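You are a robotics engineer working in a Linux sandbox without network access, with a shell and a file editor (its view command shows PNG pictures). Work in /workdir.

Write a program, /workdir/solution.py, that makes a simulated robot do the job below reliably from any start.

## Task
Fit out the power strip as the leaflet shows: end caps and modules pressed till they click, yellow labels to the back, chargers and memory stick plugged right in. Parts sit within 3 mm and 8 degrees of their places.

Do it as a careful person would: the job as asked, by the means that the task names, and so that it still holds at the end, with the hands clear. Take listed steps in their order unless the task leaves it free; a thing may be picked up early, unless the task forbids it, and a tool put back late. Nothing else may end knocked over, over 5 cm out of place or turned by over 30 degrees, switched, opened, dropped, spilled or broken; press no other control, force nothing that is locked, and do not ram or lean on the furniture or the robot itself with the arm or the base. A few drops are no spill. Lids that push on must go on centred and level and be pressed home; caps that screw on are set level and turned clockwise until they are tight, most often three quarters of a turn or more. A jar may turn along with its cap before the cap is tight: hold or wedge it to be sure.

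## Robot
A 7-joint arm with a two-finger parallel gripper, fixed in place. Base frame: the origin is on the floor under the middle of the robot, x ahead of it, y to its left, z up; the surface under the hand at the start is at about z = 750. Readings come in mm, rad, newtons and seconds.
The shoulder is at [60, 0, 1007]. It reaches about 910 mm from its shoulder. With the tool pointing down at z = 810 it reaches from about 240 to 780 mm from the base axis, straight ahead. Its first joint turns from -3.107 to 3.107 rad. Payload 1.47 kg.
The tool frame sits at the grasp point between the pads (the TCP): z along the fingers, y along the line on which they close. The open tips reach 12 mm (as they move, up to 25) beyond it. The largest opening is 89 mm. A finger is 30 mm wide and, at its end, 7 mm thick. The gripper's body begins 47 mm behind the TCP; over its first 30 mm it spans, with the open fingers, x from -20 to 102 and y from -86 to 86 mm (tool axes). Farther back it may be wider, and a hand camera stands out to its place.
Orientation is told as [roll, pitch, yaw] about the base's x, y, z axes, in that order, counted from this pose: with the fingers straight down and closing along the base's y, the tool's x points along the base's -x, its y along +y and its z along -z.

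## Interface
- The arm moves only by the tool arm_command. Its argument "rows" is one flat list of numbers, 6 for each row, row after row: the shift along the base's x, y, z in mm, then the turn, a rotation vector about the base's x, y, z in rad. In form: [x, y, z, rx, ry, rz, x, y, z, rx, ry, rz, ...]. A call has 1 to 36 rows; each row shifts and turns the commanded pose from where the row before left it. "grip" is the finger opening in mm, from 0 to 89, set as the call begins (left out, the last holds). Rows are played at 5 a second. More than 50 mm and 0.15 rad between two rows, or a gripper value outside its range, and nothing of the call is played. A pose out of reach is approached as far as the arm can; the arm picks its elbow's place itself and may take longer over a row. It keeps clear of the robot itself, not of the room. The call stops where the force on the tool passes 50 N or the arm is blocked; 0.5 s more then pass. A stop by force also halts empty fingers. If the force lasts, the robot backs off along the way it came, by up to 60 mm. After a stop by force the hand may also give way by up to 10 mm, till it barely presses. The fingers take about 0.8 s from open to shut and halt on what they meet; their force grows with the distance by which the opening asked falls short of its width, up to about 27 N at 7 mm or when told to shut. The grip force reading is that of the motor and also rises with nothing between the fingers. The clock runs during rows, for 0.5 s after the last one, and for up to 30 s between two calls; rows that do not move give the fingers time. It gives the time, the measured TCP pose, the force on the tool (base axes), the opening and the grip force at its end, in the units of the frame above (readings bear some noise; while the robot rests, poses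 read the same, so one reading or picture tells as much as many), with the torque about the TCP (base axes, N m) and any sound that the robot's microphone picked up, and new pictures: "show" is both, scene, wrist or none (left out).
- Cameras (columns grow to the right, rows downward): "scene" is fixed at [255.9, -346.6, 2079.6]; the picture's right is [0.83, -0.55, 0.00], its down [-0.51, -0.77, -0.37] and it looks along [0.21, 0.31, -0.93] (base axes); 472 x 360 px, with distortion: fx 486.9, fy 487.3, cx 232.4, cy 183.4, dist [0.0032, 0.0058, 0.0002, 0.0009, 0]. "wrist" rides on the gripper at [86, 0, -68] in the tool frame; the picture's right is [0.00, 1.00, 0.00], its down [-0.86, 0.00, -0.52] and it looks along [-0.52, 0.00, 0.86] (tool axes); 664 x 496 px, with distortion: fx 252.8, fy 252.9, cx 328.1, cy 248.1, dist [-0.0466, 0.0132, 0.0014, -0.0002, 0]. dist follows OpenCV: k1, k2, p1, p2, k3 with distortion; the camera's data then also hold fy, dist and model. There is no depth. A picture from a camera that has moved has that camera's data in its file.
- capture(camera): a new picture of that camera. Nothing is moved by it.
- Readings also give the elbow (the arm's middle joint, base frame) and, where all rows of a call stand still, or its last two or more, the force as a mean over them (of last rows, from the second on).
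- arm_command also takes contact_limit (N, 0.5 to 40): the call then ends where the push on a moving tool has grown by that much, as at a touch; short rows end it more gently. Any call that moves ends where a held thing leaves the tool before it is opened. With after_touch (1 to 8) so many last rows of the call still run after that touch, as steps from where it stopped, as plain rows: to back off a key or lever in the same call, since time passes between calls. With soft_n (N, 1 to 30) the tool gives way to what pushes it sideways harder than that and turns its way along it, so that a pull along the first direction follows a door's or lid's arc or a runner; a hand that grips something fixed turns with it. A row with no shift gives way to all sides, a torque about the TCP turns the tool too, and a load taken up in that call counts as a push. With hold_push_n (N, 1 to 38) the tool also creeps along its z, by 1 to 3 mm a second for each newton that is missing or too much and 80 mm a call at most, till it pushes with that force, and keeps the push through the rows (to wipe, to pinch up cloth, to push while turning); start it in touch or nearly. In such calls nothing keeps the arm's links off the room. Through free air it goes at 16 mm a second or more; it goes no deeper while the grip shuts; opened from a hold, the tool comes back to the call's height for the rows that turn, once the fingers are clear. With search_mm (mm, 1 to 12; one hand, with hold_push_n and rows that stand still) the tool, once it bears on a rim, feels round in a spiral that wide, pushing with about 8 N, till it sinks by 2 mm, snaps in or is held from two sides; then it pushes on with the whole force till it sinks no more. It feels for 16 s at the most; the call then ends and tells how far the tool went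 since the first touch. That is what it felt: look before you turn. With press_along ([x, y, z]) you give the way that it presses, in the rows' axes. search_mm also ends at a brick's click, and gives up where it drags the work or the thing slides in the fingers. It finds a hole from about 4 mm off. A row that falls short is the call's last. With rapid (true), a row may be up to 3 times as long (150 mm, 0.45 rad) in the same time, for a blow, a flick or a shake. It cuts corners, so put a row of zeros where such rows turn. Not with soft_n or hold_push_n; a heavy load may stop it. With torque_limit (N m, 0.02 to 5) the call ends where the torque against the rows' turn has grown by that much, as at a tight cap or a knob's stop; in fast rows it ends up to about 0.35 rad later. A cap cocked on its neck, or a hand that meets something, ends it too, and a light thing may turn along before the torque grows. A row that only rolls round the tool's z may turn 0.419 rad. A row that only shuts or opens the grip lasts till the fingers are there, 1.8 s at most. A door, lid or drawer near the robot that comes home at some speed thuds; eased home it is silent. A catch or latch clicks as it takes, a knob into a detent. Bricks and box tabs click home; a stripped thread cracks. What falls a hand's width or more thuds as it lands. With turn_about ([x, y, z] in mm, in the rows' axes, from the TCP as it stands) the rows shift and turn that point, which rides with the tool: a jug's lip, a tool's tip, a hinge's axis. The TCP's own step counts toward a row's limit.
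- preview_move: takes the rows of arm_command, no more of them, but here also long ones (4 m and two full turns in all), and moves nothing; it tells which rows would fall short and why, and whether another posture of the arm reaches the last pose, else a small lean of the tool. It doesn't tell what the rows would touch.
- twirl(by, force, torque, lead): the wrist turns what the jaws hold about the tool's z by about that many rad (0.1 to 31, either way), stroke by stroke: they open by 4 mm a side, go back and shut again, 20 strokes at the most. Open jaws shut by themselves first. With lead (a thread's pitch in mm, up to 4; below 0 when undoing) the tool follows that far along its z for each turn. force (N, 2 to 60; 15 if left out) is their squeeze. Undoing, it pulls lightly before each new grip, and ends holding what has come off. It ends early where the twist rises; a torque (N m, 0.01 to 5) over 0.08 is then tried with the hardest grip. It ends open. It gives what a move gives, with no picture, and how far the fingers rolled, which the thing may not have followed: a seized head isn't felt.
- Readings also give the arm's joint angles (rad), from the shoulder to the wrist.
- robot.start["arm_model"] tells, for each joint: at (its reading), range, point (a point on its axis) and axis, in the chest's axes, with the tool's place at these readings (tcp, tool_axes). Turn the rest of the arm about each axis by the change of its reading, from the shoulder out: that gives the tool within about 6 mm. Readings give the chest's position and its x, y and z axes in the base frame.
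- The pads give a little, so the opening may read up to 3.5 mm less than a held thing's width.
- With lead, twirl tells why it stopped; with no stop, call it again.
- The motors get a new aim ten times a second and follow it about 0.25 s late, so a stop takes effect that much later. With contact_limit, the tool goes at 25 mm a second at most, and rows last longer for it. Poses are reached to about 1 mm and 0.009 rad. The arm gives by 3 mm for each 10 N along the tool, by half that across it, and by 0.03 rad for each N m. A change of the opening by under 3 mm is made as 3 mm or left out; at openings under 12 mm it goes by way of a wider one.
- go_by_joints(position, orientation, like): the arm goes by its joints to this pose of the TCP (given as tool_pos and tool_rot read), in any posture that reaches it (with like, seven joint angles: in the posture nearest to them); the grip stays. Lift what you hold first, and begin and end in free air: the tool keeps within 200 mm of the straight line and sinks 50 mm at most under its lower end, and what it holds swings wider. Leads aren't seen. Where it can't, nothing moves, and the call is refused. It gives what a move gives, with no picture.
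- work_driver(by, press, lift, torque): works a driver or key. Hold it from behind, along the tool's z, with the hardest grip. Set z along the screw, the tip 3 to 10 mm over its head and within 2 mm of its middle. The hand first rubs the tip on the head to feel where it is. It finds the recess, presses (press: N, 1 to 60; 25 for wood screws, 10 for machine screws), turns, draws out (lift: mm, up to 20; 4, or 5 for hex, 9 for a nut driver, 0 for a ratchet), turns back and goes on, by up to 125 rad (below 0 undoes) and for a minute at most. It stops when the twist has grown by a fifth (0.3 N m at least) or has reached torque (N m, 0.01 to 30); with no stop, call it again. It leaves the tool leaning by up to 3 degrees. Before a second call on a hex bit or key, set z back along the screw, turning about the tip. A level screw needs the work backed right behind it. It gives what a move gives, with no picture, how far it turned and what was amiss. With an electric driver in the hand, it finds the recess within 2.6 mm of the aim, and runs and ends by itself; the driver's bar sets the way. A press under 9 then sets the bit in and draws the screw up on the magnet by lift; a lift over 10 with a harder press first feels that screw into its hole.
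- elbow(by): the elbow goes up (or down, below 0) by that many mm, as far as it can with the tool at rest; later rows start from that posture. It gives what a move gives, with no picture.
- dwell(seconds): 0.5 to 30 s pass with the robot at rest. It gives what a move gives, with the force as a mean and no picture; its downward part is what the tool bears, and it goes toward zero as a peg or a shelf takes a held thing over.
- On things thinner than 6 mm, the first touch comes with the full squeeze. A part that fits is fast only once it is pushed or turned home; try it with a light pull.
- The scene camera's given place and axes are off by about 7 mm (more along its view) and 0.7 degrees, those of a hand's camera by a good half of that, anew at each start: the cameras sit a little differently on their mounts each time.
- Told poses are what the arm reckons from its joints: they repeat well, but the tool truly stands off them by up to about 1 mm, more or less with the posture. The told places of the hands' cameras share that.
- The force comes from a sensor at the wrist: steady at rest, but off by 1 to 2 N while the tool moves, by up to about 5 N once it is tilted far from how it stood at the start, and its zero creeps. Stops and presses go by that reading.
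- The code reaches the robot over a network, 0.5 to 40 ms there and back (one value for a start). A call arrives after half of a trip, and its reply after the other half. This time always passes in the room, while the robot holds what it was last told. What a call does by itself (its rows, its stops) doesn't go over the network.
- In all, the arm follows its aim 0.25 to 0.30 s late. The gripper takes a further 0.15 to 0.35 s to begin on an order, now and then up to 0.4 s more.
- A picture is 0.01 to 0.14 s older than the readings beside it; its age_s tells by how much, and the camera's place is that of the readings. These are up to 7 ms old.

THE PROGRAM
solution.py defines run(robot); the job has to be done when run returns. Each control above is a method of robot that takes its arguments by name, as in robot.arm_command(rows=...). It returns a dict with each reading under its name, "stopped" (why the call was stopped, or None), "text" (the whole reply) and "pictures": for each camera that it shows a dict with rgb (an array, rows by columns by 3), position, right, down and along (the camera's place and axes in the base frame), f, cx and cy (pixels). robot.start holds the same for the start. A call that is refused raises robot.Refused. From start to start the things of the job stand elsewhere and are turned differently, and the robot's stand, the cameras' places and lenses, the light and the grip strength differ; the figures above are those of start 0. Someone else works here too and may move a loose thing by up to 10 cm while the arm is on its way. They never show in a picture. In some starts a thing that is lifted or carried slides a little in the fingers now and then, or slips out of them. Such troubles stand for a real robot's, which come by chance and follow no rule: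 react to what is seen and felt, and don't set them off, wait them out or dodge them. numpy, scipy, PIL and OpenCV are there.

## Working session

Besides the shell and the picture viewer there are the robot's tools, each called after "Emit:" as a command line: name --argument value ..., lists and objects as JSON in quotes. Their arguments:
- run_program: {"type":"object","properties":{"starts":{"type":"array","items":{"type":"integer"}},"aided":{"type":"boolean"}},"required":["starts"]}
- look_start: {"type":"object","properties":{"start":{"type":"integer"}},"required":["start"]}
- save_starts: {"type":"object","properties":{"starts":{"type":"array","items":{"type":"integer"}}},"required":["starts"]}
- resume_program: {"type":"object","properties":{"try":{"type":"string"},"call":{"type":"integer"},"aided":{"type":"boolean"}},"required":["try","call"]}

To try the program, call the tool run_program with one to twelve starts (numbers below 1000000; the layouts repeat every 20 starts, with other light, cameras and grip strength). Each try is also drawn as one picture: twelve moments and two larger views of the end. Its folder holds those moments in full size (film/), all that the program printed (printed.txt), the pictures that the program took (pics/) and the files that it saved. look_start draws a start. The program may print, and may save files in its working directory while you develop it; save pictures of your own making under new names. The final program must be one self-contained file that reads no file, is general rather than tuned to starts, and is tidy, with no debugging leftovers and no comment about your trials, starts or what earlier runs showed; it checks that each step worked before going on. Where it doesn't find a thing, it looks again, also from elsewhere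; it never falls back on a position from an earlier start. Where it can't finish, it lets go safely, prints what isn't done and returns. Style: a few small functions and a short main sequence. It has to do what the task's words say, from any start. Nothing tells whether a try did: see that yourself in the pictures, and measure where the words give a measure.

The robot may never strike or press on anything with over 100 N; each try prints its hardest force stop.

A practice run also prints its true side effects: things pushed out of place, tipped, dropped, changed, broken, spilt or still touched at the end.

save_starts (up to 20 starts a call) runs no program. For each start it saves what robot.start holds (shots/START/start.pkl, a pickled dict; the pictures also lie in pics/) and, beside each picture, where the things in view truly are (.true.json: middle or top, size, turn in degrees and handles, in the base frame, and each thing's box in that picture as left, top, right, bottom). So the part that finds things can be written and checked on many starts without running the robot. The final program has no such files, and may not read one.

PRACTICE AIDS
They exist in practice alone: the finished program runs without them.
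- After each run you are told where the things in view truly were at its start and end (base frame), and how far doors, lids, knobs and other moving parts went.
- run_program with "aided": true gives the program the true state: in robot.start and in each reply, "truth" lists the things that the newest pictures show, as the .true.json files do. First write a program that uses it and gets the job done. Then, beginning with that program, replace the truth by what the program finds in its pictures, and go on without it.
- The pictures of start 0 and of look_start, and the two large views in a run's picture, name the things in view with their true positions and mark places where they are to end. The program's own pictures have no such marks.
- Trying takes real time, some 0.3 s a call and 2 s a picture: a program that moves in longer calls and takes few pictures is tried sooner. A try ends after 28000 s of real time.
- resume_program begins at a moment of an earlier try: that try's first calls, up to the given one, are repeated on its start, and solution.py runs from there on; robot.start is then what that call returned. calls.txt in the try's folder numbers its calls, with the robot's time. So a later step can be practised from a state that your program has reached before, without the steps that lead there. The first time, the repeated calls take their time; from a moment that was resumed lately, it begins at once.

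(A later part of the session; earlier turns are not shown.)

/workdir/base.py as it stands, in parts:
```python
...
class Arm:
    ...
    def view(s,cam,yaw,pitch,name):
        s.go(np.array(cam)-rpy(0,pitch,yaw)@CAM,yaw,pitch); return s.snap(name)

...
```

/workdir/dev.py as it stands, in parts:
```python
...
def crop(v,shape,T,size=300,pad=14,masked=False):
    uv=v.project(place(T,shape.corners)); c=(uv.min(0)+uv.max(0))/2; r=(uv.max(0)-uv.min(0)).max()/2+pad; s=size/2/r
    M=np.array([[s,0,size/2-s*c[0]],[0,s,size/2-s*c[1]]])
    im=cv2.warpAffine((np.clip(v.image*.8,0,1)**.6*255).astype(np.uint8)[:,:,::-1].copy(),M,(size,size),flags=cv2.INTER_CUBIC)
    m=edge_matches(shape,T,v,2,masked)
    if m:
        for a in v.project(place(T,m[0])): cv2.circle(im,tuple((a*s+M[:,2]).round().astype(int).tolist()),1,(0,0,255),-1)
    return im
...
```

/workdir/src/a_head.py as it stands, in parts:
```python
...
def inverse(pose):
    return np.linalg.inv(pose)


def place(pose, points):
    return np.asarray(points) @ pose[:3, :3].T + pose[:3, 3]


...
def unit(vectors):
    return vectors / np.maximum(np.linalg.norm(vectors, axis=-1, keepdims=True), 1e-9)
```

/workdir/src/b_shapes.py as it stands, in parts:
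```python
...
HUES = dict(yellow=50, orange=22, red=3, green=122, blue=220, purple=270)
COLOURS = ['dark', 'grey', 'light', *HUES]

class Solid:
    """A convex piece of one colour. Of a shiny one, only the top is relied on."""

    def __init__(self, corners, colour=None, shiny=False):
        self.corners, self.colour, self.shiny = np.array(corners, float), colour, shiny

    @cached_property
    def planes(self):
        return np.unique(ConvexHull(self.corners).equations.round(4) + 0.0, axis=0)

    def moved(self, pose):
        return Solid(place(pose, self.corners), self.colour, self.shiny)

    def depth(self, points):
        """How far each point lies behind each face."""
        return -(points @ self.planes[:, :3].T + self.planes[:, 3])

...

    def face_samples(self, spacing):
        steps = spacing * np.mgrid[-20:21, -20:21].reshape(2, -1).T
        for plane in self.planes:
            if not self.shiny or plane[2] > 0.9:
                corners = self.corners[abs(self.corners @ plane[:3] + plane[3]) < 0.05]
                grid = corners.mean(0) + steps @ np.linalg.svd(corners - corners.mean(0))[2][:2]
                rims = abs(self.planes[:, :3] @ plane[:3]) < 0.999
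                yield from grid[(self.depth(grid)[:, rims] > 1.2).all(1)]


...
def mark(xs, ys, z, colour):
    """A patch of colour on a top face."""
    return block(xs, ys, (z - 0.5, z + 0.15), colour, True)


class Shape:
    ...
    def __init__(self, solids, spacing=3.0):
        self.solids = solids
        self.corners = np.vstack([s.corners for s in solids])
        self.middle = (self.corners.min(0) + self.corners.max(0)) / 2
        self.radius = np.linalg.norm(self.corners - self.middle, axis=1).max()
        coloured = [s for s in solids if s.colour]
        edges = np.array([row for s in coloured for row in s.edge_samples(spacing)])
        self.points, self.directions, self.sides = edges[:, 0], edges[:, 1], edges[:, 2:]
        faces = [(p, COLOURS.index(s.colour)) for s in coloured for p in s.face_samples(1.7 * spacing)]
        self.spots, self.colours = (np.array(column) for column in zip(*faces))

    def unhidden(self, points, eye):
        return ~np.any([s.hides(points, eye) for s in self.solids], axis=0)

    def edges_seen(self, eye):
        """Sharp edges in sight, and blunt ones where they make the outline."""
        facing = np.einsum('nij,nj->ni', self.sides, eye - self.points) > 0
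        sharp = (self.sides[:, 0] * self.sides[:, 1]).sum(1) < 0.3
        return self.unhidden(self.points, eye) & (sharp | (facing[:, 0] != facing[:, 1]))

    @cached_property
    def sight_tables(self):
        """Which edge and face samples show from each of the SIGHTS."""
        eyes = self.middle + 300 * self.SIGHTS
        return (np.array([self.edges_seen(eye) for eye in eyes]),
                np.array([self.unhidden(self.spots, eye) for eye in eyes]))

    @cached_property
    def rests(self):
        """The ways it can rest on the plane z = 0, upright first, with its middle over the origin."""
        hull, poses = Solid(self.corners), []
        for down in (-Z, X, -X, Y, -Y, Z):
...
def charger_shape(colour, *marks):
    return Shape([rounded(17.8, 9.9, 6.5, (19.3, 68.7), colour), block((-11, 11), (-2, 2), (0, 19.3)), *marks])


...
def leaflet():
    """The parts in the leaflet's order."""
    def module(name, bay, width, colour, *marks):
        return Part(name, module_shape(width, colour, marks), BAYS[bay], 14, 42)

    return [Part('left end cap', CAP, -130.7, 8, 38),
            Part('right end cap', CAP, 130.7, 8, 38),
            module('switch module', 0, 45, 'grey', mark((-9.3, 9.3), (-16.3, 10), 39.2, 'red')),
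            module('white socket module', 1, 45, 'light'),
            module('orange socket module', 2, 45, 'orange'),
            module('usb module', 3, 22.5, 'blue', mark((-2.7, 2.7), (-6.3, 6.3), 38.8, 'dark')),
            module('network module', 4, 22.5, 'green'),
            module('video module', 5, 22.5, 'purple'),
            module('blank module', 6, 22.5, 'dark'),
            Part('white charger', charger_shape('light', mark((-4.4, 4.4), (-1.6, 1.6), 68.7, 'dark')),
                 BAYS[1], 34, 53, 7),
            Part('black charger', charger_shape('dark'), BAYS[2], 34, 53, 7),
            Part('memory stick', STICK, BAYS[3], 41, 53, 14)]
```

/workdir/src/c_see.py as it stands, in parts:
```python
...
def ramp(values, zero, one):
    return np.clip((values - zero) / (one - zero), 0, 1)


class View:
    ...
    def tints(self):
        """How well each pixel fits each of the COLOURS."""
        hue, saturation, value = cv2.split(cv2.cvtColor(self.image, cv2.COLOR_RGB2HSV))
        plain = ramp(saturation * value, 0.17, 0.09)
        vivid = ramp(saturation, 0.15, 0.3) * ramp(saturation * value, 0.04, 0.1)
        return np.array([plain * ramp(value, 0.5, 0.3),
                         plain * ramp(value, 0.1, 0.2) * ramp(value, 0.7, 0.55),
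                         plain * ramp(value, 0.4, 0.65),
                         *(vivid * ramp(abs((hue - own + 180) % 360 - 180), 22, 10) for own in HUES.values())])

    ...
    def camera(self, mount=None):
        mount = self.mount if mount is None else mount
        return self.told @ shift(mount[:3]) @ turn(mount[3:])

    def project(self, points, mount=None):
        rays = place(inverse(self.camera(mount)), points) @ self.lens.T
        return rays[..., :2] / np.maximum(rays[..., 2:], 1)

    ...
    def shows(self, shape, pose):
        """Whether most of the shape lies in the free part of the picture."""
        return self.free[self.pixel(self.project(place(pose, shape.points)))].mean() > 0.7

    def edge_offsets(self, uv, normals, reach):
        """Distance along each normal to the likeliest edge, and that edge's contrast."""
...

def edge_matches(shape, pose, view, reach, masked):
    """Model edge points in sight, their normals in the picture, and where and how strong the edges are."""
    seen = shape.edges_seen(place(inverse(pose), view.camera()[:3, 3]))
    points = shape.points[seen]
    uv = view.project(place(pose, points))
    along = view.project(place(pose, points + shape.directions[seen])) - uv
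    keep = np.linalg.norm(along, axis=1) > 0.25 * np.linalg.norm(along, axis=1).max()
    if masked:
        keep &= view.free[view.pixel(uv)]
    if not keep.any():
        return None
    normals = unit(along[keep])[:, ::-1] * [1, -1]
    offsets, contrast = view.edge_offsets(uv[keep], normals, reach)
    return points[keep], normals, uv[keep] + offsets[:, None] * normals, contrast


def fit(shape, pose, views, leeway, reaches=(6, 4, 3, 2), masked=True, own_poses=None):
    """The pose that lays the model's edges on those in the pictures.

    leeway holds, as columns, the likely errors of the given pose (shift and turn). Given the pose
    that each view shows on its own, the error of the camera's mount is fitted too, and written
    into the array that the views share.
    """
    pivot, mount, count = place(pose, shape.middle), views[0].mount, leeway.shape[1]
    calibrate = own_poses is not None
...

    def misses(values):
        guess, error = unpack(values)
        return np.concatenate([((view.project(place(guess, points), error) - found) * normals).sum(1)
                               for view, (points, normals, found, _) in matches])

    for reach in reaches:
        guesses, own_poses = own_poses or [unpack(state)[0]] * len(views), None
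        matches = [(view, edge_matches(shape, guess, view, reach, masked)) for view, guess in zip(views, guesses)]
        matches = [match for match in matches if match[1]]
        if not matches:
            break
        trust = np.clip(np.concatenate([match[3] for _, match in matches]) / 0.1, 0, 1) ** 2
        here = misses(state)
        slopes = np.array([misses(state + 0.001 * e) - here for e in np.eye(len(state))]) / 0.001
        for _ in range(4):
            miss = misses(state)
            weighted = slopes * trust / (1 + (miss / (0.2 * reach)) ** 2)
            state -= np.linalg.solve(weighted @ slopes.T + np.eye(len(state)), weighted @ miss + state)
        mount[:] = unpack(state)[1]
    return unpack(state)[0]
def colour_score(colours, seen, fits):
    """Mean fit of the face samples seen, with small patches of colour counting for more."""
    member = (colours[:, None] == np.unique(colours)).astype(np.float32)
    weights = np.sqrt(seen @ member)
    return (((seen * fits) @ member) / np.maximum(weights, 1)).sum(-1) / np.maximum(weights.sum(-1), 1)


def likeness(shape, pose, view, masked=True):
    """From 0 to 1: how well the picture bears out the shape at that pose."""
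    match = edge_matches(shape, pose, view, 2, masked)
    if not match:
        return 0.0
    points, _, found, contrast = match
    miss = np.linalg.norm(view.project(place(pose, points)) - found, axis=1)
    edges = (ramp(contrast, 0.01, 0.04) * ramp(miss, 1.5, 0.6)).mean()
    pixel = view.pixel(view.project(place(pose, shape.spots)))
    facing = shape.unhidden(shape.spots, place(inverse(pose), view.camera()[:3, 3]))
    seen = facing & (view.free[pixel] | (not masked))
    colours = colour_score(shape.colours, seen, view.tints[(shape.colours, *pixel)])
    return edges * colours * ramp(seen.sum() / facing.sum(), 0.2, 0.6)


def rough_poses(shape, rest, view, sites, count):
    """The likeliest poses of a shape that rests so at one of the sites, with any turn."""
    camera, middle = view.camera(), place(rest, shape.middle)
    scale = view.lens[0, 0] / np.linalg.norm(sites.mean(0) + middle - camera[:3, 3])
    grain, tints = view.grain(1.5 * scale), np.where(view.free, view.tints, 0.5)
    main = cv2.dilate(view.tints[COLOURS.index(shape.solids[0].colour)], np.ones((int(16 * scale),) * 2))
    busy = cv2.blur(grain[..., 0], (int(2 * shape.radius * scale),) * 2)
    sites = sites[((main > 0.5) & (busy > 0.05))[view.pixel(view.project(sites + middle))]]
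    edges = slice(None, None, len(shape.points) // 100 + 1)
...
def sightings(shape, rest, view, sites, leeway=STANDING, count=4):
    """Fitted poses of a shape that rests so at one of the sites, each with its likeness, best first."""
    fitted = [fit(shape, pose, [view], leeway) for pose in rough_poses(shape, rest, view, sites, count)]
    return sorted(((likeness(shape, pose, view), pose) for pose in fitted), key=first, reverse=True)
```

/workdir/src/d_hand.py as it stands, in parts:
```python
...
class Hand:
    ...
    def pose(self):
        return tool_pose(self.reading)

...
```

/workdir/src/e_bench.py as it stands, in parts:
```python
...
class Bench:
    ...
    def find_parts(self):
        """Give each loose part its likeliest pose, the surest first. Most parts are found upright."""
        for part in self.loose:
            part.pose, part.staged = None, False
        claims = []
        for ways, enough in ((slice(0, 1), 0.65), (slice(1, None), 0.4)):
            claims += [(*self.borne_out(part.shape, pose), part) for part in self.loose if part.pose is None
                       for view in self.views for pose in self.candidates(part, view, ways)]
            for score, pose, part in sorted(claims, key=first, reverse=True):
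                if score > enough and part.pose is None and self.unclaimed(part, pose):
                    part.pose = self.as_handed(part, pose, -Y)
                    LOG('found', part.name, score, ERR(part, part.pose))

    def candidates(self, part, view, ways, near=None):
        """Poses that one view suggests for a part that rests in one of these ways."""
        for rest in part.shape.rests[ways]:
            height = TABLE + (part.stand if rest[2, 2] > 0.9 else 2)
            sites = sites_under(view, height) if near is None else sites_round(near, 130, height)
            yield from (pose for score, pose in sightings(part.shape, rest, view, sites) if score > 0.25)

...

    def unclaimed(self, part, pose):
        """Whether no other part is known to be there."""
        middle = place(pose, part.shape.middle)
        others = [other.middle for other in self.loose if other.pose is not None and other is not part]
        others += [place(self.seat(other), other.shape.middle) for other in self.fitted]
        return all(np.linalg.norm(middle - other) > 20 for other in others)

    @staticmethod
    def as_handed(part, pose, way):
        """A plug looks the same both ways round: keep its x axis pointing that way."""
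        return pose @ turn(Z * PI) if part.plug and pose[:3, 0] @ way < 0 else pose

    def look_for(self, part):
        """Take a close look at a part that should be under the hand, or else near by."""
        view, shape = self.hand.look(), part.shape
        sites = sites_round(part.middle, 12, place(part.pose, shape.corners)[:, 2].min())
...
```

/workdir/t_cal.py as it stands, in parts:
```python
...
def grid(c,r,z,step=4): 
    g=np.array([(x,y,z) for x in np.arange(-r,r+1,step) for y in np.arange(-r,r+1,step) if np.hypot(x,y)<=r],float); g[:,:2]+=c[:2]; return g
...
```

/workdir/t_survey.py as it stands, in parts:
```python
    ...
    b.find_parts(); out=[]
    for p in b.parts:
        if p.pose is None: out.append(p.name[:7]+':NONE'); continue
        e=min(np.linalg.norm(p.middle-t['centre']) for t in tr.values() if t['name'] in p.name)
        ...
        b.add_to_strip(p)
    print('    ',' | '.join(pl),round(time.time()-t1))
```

View /workdir/v/a.png

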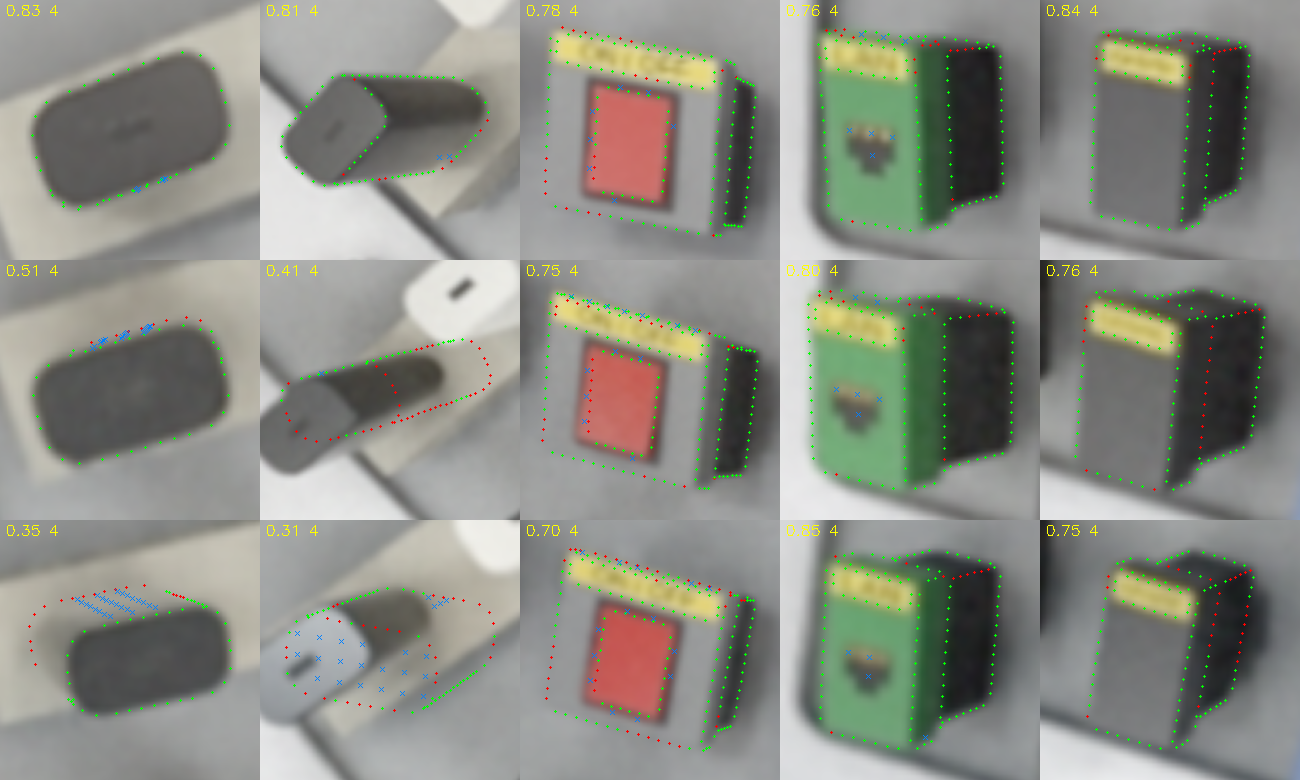

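```bash
cd /workdir; python - <<'EOF'
s=open('/workdir/src/b_shapes.py').read()
s=s.replace("COLOURS = ['dark', 'grey', 'light', *HUES]","COLOURS = ['dark', 'dim', 'grey', 'light', *HUES]")
s=s.replace("charger_shape('dark')","charger_shape('dim')")
s=s.replace('''    def face_samples(self, spacing):
''','''    def face_samples(self, spacing):
        """Rows of a point and its face's normal."""
''')
s=s.replace("yield from grid[(self.depth(grid)[:, rims] > 1.2).all(1)]","yield from ((point, plane[:3]) for point in grid[(self.depth(grid)[:, rims] > 1.2).all(1)])")
s=s.replace('''        faces = [(p, COLOURS.index(s.colour)) for s in coloured for p in s.face_samples(1.7 * spacing)]
        self.spots, self.colours = (np.array(column) for column in zip(*faces))''','''        faces = [(*row, COLOURS.index(s.colour)) for s in coloured for row in s.face_samples(1.7 * spacing)]
        self.spots, self.normals, self.colours = (np.array(column) for column in zip(*faces))''')
a=s.index("    def edges_seen"); b=s.index("    @cached_property\n    def rests")
s=s[:a]+'''    def edges_seen(self, eye):
        """How well each edge sample shows: sharp edges in sight, and blunt ones where they make the outline."""
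        facing = np.einsum('nij,nj->ni', self.sides, unit(eye - self.points))
        marked = ((self.sides[:, 0] * self.sides[:, 1]).sum(1) < 0.3) | (facing.prod(1) < 0)
        return self.unhidden(self.points, eye) * marked * np.clip(2.5 * facing.max(1), 0, 1)

    def spots_seen(self, eye):
        """How squarely each face sample shows."""
        return self.unhidden(self.spots, eye) * np.maximum((self.normals * unit(eye - self.spots)).sum(1), 0) ** 2

    @cached_property
    def sight_tables(self):
        """The same for each of the SIGHTS."""
        return [np.array([seen(self.middle + 300 * sight) for sight in self.SIGHTS], np.float32)
                for seen in (self.edges_seen, self.spots_seen)]

'''+s[b:]
s=s.replace("mark((-9.3, 9.3), (-16.3, 10), 39.2, 'red')","mark((-9, 9), (-16, 10), 41, 'red')")
open('/workdir/src/b_shapes.py','w').write(s)

s=open('/workdir/src/c_see.py').read()
s=s.replace('''        return np.array([plain * ramp(value, 0.5, 0.3),
''','''        return np.array([plain * ramp(value, 0.55, 0.33),
                         plain * ramp(value, 0.8, 0.4),
''')
a=s.index("def edge_matches"); b=s.index("def fit(")
s=s[:a]+'''def edge_matches(shape, pose, view, reach):
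    """Model edge points in sight, their normals in the picture, the edges found, their contrast and weight."""
    weights = shape.edges_seen(place(inverse(pose), view.camera()[:3, 3]))
    uv = view.project(place(pose, shape.points))
    along = view.project(place(pose, shape.points + shape.directions)) - uv
    lengths = np.linalg.norm(along, axis=1)
    keep = (weights > 0) & (lengths > 0.25 * np.median(lengths)) & view.free[view.pixel(uv)]
    if not keep.any():
        return None
    normals = unit(along[keep])[:, ::-1] * [1, -1]
    offsets, contrast = view.edge_offsets(uv[keep], normals, reach)
    return shape.points[keep], normals, uv[keep] + offsets[:, None] * normals, contrast, weights[keep]


'''+s[b:]
s=s.replace("reaches=(6, 4, 3, 2), masked=True, own_poses=None","reaches=(6, 4, 3, 2), own_poses=None")
s=s.replace("(points, normals, found, _) in matches","(points, normals, found, *_) in matches")
s=s.replace("edge_matches(shape, guess, view, reach, masked)","edge_matches(shape, guess, view, reach)")
s=s.replace("trust = np.clip(np.concatenate([match[3] for _, match in matches]) / 0.1, 0, 1) ** 2","trust = np.concatenate([ramp(contrast, 0, 0.1) ** 2 * weights for _, (*_, contrast, weights) in matches])")
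a=s.index("def likeness"); b=s.index("def rough_poses")
s=s[:a]+'''def likeness(shape, pose, view):
    """From 0 to 1: how well the picture bears out the shape at that pose."""
    match = edge_matches(shape, pose, view, 2)
    if not match:
        return 0.0
    points, _, found, contrast, weights = match
    miss = np.linalg.norm(view.project(place(pose, points)) - found, axis=1)
    edges = np.average(ramp(contrast, 0.01, 0.04) * ramp(miss, 1.5, 0.6), weights=weights)
    pixel = view.pixel(view.project(place(pose, shape.spots)))
    facing = shape.spots_seen(place(inverse(pose), view.camera()[:3, 3]))
    seen = facing * view.free[pixel]
    colours = colour_score(shape.colours, seen, view.tints[(shape.colours, *pixel)])
    return edges * colours * ramp(seen.sum() / facing.sum(), 0.1, 0.4)


'''+s[b:]
s=s.replace("return (((seen * fits) @ member) / np.maximum(weights, 1)).sum(-1) / np.maximum(weights.sum(-1), 1)","return (((seen * fits) @ member) / (weights + 1e-6)).sum(-1) / (weights.sum(-1) + 1e-6)")
open('/workdir/src/c_see.py','w').write(s)

s=open('/workdir/src/e_bench.py').read()
a=s.index("    def unclaimed"); b=s.index("    @staticmethod")
s=s[:a]+'''    def unclaimed(self, part, pose):
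        """Whether neither the strip nor another part is known to be there."""
        middle = place(pose, part.shape.middle)
        in_strip = np.all(abs(place(inverse(self.strip), middle)) < (150, 38, 42))
        others = [other.middle for other in self.loose if other.pose is not None and other is not part]
        return not in_strip and all(np.linalg.norm(middle - other) > 22 for other in others)

'''+s[b:]
s=s.replace("((slice(0, 1), 0.65), (slice(1, None), 0.4))","((slice(0, 1), 0.6), (slice(1, None), 0.4))")
s=s.replace("yield from (pose for score, pose in sightings(part.shape, rest, view, sites) if score > 0.25)","""sites = sites[(abs(place(inverse(self.strip), sites)[:, :2]) > (150, 38)).any(1)]
            yield from (pose for score, pose in sightings(part.shape, rest, view, sites) if score > 0.4)""")
s=s.replace('''        """Whether neither the strip nor another part is known to be there."""
        middle = place(pose, part.shape.middle)
        in_strip = np.all(abs(place(inverse(self.strip), middle)) < (150, 38, 42))
        others = [other.middle for other in self.loose if other.pose is not None and other is not part]
        return not in_strip and all(np.linalg.norm(middle - other) > 22 for other in others)
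''','''        """Whether no other part is known to be there."""
        others = [other.middle for other in self.loose if other.pose is not None and other is not part]
        return all(np.linalg.norm(place(pose, part.shape.middle) - other) > 22 for other in others)
''')
open('/workdir/src/e_bench.py','w').write(s)
s=open('/workdir/dev.py').read()
s=s.replace("edge_matches(shape,T,v,2,masked)","edge_matches(shape,T,v,2)")
open('/workdir/dev.py','w').write(s)
s=open('/workdir/t_survey.py').read()
s=s.replace("    for p in b.parts:\n        try:","    for p in b.parts if os.environ.get('PLAN') else []:\n        try:").replace("    print('    ',","    if pl: print('    ',")
open('/workdir/t_survey.py','w').write(s)
EOF
export OMP_NUM_THREADS=1 OPENBLAS_NUM_THREADS=1; (python t_survey.py 0 1 2 3 4 5 > v/o1.txt 2>&1 &  python t_survey.py 6 7 8 9 10 11 > v/o2.txt 2>&1; wait); cat v/o1.txt v/o2.txt
```

```text
0 left en:0.89/1 right e:0.81/1 switch :0.74/2 white s:0.91/0 orange :0.73/0 usb mod:0.88/1 network:0.75/1 video m:0.86/1 blank m:0.77/1 white c:0.83/1 black c:0.78/1 memory :0.68/1 15 spots 32
1 left en:0.89/1 right e:0.78/1 switch :0.63/1 white s:0.87/1 orange :0.66/3 usb mod:0.88/1 network:0.63/1 video m:0.95/2 blank m:0.68/1 white c:0.79/1 black c:0.75/2 memory :0.76/1 15 spots 34
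2 left en:0.72/1 right e:0.58/1 switch :0.67/2 white s:0.86/0 orange :0.69/1 usb mod:0.85/0 network:0.65/0 video m:0.85/0 blank m:0.78/1 white c:0.80/1 black c:0.77/2 memory :0.71/1 17 spots 8
3 left en:0.91/1 right e:0.76/1 switch :0.68/2 white s:0.77/1 orange :0.71/1 usb mod:0.83/1 network:0.65/1 video m:0.69/1 blank m:0.76/1 white c:0.88/1 black c:0.83/1 memory :0.73/1 15 spots 12
4 left en:0.90/1 right e:0.89/2 switch :0.69/2 white s:0.85/1 orange :0.85/1 usb mod:0.90/1 network:0.76/1 video m:0.70/1 blank m:0.74/1 white c:0.73/1 black c:0.75/1 memory :0.65/1 15 spots 15
5 left en:0.85/1 right e:0.62/1 switch :0.60/1 white s:0.88/1 orange :0.64/1 usb mod:0.84/0 network:0.65/1 video m:0.72/1 blank m:0.63/1 white c:0.83/1 black c:0.75/1 memory :0.80/1 14 spots 19
6 left en:0.89/1 right e:0.75/1 switch :0.59/1 white s:0.83/1 orange :0.70/1 usb mod:0.86/1 network:0.67/1 video m:0.74/1 blank m:0.63/1 white c:0.89/1 black c:0.80/1 memory :0.85/1 22 spots 12
7 left en:0.82/1 right e:0.73/1 switch :0.71/2 white s:0.85/1 orange :0.86/1 usb mod:0.87/1 network:0.77/1 video m:0.65/2 blank m:0.74/1 white c:0.88/0 black c:0.66/1 memory :0.73/1 14 spots 6
8 left en:0.90/1 right e:0.73/1 switch :0.63/1 white s:0.84/1 orange :0.73/1 usb mod:0.85/1 network:0.64/1 video m:0.71/1 blank m:0.69/1 white c:0.85/1 black c:0.80/1 memory :0.73/1 14 spots 21
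9 left en:0.90/1 right e:0.84/0 switch :0.75/1 white s:0.90/1 orange :0.89/2 usb mod:0.90/1 network:0.77/2 video m:0.69/1 blank m:0.62/1 white c:0.76/1 black c:0.74/1 memory :0.68/0 15 spots 10
10 left en:0.88/1 right e:0.87/1 switch :0.62/1 white s:0.91/1 orange :0.63/2 usb mod:0.86/1 network:0.68/1 video m:0.73/1 blank m:0.62/1 white c:0.91/1 black c:0.83/1 memory :0.81/1 14 spots 22
11 left en:0.86/1 right e:0.75/1 switch :0.67/1 white s:0.86/1 orange :0.71/1 usb mod:0.86/1 network:0.70/1 video m:0.71/1 blank m:0.69/2 white c:0.85/1 black c:0.78/1 memory :0.62/1 15 spots 12
```

```bash
cd /workdir && cat build.py && wc -l src/* && cat src/a_head.py src/b_shapes.py
```

```text
import glob,sys
final=len(sys.argv)>1 and sys.argv[1]=='final'
fs=sorted(glob.glob('/workdir/src/[a-y]_*.py'))
s=''.join(open(f).read() for f in fs)
if final: s=''.join(l for l in s.splitlines(True) if not l.strip().startswith('LOG('))
else: s+='\n\n'+open('/workdir/src/z_dev.py').read()+''.join('\n'+open(f).read() for f in sys.argv[1:])
open('/workdir/solution.py','w').write(s.rstrip()+'\n'); compile(s,'s','exec'); print(s.count('\n'),'lines')
   68 src/a_head.py
  183 src/b_shapes.py
  239 src/c_see.py
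  138 src/d_hand.py
  172 src/e_bench.py
   92 src/f_plan.py
  215 src/g_steps.py
   35 src/z_dev.py
 1142 total
"""Fit out the desk power strip as its leaflet shows.

Every thing is found by fitting its solid model to pictures of the wrist
camera. Each part is picked, measured in the hand, pressed home till it
clicks and checked by sight. Lengths are in mm, angles in rad, forces in N;
poses are 4 x 4 matrices.
"""
from dataclasses import dataclass
from functools import cache, cached_property
from itertools import combinations, cycle, product
from operator import itemgetter

import cv2
import numpy as np
from scipy.spatial import ConvexHull
from scipy.spatial.transform import Rotation

PI = np.pi
X, Y, Z = np.eye(3)
TABLE = 750
first = itemgetter(0)


class Trouble(Exception):
    """A step did not work out."""


# ---------------------------------------------------------------- poses

def shift(offset):
    pose = np.eye(4)
    pose[:3, 3] = offset
    return pose


def turn(rotation_vector):
    pose = np.eye(4)
    pose[:3, :3] = Rotation.from_rotvec(rotation_vector).as_matrix()
    return pose


def inverse(pose):
    return np.linalg.inv(pose)


def place(pose, points):
    return np.asarray(points) @ pose[:3, :3].T + pose[:3, 3]


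def rotation_of(pose):
    return Rotation.from_matrix(pose[:3, :3]).as_rotvec()


def nudged(pose, step, pivot):
    """The pose shifted by step[:3] and turned by step[3:] about a point."""
    return shift(pivot + step[:3]) @ turn(step[3:]) @ shift(-pivot) @ pose


def gap(pose, other):
    """Distance and angle between two poses."""
    between = inverse(pose) @ other
    return np.linalg.norm(between[:3, 3]), np.linalg.norm(rotation_of(between))


def unit(vectors):
    return vectors / np.maximum(np.linalg.norm(vectors, axis=-1, keepdims=True), 1e-9)


# ---------------------------------------------------------------- solid models

HUES = dict(yellow=50, orange=22, red=3, green=122, blue=220, purple=270)
COLOURS = ['dark', 'dim', 'grey', 'light', *HUES]


class Solid:
    """A convex piece of one colour. Of a shiny one, only the top is relied on."""

    def __init__(self, corners, colour=None, shiny=False):
        self.corners, self.colour, self.shiny = np.array(corners, float), colour, shiny

    @cached_property
    def planes(self):
        return np.unique(ConvexHull(self.corners).equations.round(4) + 0.0, axis=0)

    def moved(self, pose):
        return Solid(place(pose, self.corners), self.colour, self.shiny)

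    def depth(self, points):
        """How far each point lies behind each face."""
        return -(points @ self.planes[:, :3].T + self.planes[:, 3])

    def hides(self, points, eye):
        depth = self.depth(points) - 0.05
        rate = (eye - points) @ self.planes[:, :3].T
        crossing = depth / np.where(abs(rate) < 1e-9, 1e-9, rate)
        enter = np.where(rate <= -1e-9, crossing, 0).max(1)
        return np.maximum(enter, 0) < np.where(rate > -1e-9, crossing, 1).min(1)

    def edge_samples(self, spacing):
        """Rows of a point, the edge's direction and the normals of its two faces."""
        touching, normals = abs(self.depth(self.corners)) < 0.05, self.planes[:, :3]
        for i, j in combinations(range(len(normals)), 2):
            ends = self.corners[touching[:, i] & touching[:, j]]
            length = np.linalg.norm(ends[-1] - ends[0]) if len(ends) > 1 else 0
            if length > 2 and (not self.shiny or normals[[i, j], 2].max() > 0.9):
                for point in np.linspace(ends[0], ends[-1], max(1, int(length / spacing)) + 2)[1:-1]:
                    yield point, (ends[-1] - ends[0]) / length, normals[i], normals[j]

    def face_samples(self, spacing):
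        """Rows of a point and its face's normal."""
        steps = spacing * np.mgrid[-20:21, -20:21].reshape(2, -1).T
        for plane in self.planes:
            if not self.shiny or plane[2] > 0.9:
                corners = self.corners[abs(self.corners @ plane[:3] + plane[3]) < 0.05]
                grid = corners.mean(0) + steps @ np.linalg.svd(corners - corners.mean(0))[2][:2]
                rims = abs(self.planes[:, :3] @ plane[:3]) < 0.999
                yield from ((point, plane[:3]) for point in grid[(self.depth(grid)[:, rims] > 1.2).all(1)])


def block(xs, ys, zs, *looks):
    return Solid(list(product(xs, ys, zs)), *looks)


def rounded(half_x, half_y, radius, zs, colour):
    """An upright block with round corners."""
    return Solid([(sx * (half_x - radius + radius * np.cos(a)), sy * (half_y - radius + radius * np.sin(a)), z)
                  for sx, sy, a, z in product((-1, 1), (-1, 1), np.linspace(0, PI / 2, 4), zs)], colour)


def mark(xs, ys, z, colour):
    """A patch of colour on a top face."""
    return block(xs, ys, (z - 0.5, z + 0.15), colour, True)


class Shape:
    """Solids that move as one, with samples along their edges and on their faces."""

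    SIGHTS = unit(np.array([d for d in product(range(-2, 3), repeat=3) if max(map(abs, d)) == 2], float))

    def __init__(self, solids, spacing=3.0):
        self.solids = solids
        self.corners = np.vstack([s.corners for s in solids])
        self.middle = (self.corners.min(0) + self.corners.max(0)) / 2
        self.radius = np.linalg.norm(self.corners - self.middle, axis=1).max()
        coloured = [s for s in solids if s.colour]
        edges = np.array([row for s in coloured for row in s.edge_samples(spacing)])
        self.points, self.directions, self.sides = edges[:, 0], edges[:, 1], edges[:, 2:]
        faces = [(*row, COLOURS.index(s.colour)) for s in coloured for row in s.face_samples(1.7 * spacing)]
        self.spots, self.normals, self.colours = (np.array(column) for column in zip(*faces))

    def unhidden(self, points, eye):
        return ~np.any([s.hides(points, eye) for s in self.solids], axis=0)

    def edges_seen(self, eye):
        """How well each edge sample shows: sharp edges in sight, and blunt ones where they make the outline."""
        facing = np.einsum('nij,nj->ni', self.sides, unit(eye - self.points))
        marked = ((self.sides[:, 0] * self.sides[:, 1]).sum(1) < 0.3) | (facing.prod(1) < 0)
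        return self.unhidden(self.points, eye) * marked * np.clip(2.5 * facing.max(1), 0, 1)

    def spots_seen(self, eye):
        """How squarely each face sample shows."""
        return self.unhidden(self.spots, eye) * np.maximum((self.normals * unit(eye - self.spots)).sum(1), 0) ** 2

    @cached_property
    def sight_tables(self):
        """The same for each of the SIGHTS."""
        return [np.array([seen(self.middle + 300 * sight) for sight in self.SIGHTS], np.float32)
                for seen in (self.edges_seen, self.spots_seen)]

    @cached_property
    def rests(self):
        """The ways it can rest on the plane z = 0, upright first, with its middle over the origin."""
        hull, poses = Solid(self.corners), []
        for down in (-Z, X, -X, Y, -Y, Z):
            normal = hull.planes[np.argmax(hull.planes[:, :3] @ down / hull.depth(self.middle)), :3]
            pose = turn(Rotation.align_vectors([-Z], [normal])[0].as_rotvec()) @ shift(-self.middle)
            poses.append(shift(-Z * place(pose, self.corners)[:, 2].min()) @ pose)
        return poses

    def nearest_rest(self, pose):
        """The rest, turned about the vertical, that comes nearest to this attitude."""
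        rest = max(self.rests, key=lambda rest: rest[2, :3] @ pose[2, :3])
        spin = pose[:2, :3] @ rest[:2, :3].T
        return turn(Z * np.arctan2(spin[1, 0] - spin[0, 1], spin.trace())) @ rest


def module_shape(width, colour, marks=()):
    half, foot = width / 2 - 0.1, width / 2 - 2.5
    stem = [(sx * (foot - inset), sy * (20 - inset), z)
            for sx, sy, (inset, z) in product((-1, 1), (-1, 1), ((1.7, 0), (0, 2), (0, 28)))]
    return Shape([block((-half, half), (-22.4, 22.4), (27.2, 38.8), colour), Solid(stem, 'dark'),
                  mark((1.8 - half, half - 1.8), (14.2, 21.1), 38.8, 'yellow'), *marks])


def charger_shape(colour, *marks):
    return Shape([rounded(17.8, 9.9, 6.5, (19.3, 68.7), colour), block((-11, 11), (-2, 2), (0, 19.3)), *marks])


DIVIDERS = (-114.8, -69.25, -23.7, 21.95, 45.15, 68.35, 91.6, 114.8)
BAYS = [(left + right) / 2 for left, right in zip(DIVIDERS, DIVIDERS[1:])]
STRIP = ([block((-154.7, 154.7), (-42.3, 42.3), (0, 6), 'dark')]
         + [block((-116.8, 116.8), (20.6 * s, 28.8 * s), (6, 41.8), 'light', True) for s in (-1, 1)]
         + [block((126.2 * s, 135.5 * s), (-19.4, 19.4), (6, 38.6), 'light', True) for s in (-1, 1)]
         + [block((x - 2.2, x + 2.2), (-20.6, 20.6), (6, 41.8), 'dark', True) for x in DIVIDERS]
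         + [block((x - 6, x + 6), (-12, 12), (6, 12.9), 'yellow', True) for x in BAYS])
CAP = Shape([rounded(12.8, 28.7, 2.5, (0, 44.6), 'dark')])
STICK = Shape([rounded(4.4, 8.9, 2.5, (12.2, 54.7), 'blue'), block((-2.2, 2.2), (-6, 6), (0, 12.2))])


@dataclass(eq=False)
class Part:
    name: str
    shape: Shape
    along: float        # its place along the strip
    seat: float         # height of its lowest point over the table when home
    mouth: float        # the same when it just begins to enter
    stand: float = 3    # the same when it stands ready, in a tray or holder
    pose: np.ndarray = None
    pressed: bool = False   # heard or felt to be home
    staged: bool = False    # set down on bare table, ready to be tipped over

    @property
    def plug(self):
        """Plugs can't stand by themselves."""
        return self.stand > 3

    @property
    def middle(self):
        return place(self.pose, self.shape.middle)


def leaflet():
    """The parts in the leaflet's order."""
    def module(name, bay, width, colour, *marks):
        return Part(name, module_shape(width, colour, marks), BAYS[bay], 14, 42)

    return [Part('left end cap', CAP, -130.7, 8, 38),
            Part('right end cap', CAP, 130.7, 8, 38),
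            module('switch module', 0, 45, 'grey', mark((-9, 9), (-16, 10), 41, 'red')),
            module('white socket module', 1, 45, 'light'),
            module('orange socket module', 2, 45, 'orange'),
            module('usb module', 3, 22.5, 'blue', mark((-2.7, 2.7), (-6.3, 6.3), 38.8, 'dark')),
            module('network module', 4, 22.5, 'green'),
            module('video module', 5, 22.5, 'purple'),
            module('blank module', 6, 22.5, 'dark'),
            Part('white charger', charger_shape('light', mark((-4.4, 4.4), (-1.6, 1.6), 68.7, 'dark')),
                 BAYS[1], 34, 53, 7),
            Part('black charger', charger_shape('dim'), BAYS[2], 34, 53, 7),
            Part('memory stick', STICK, BAYS[3], 41, 53, 14)]
```

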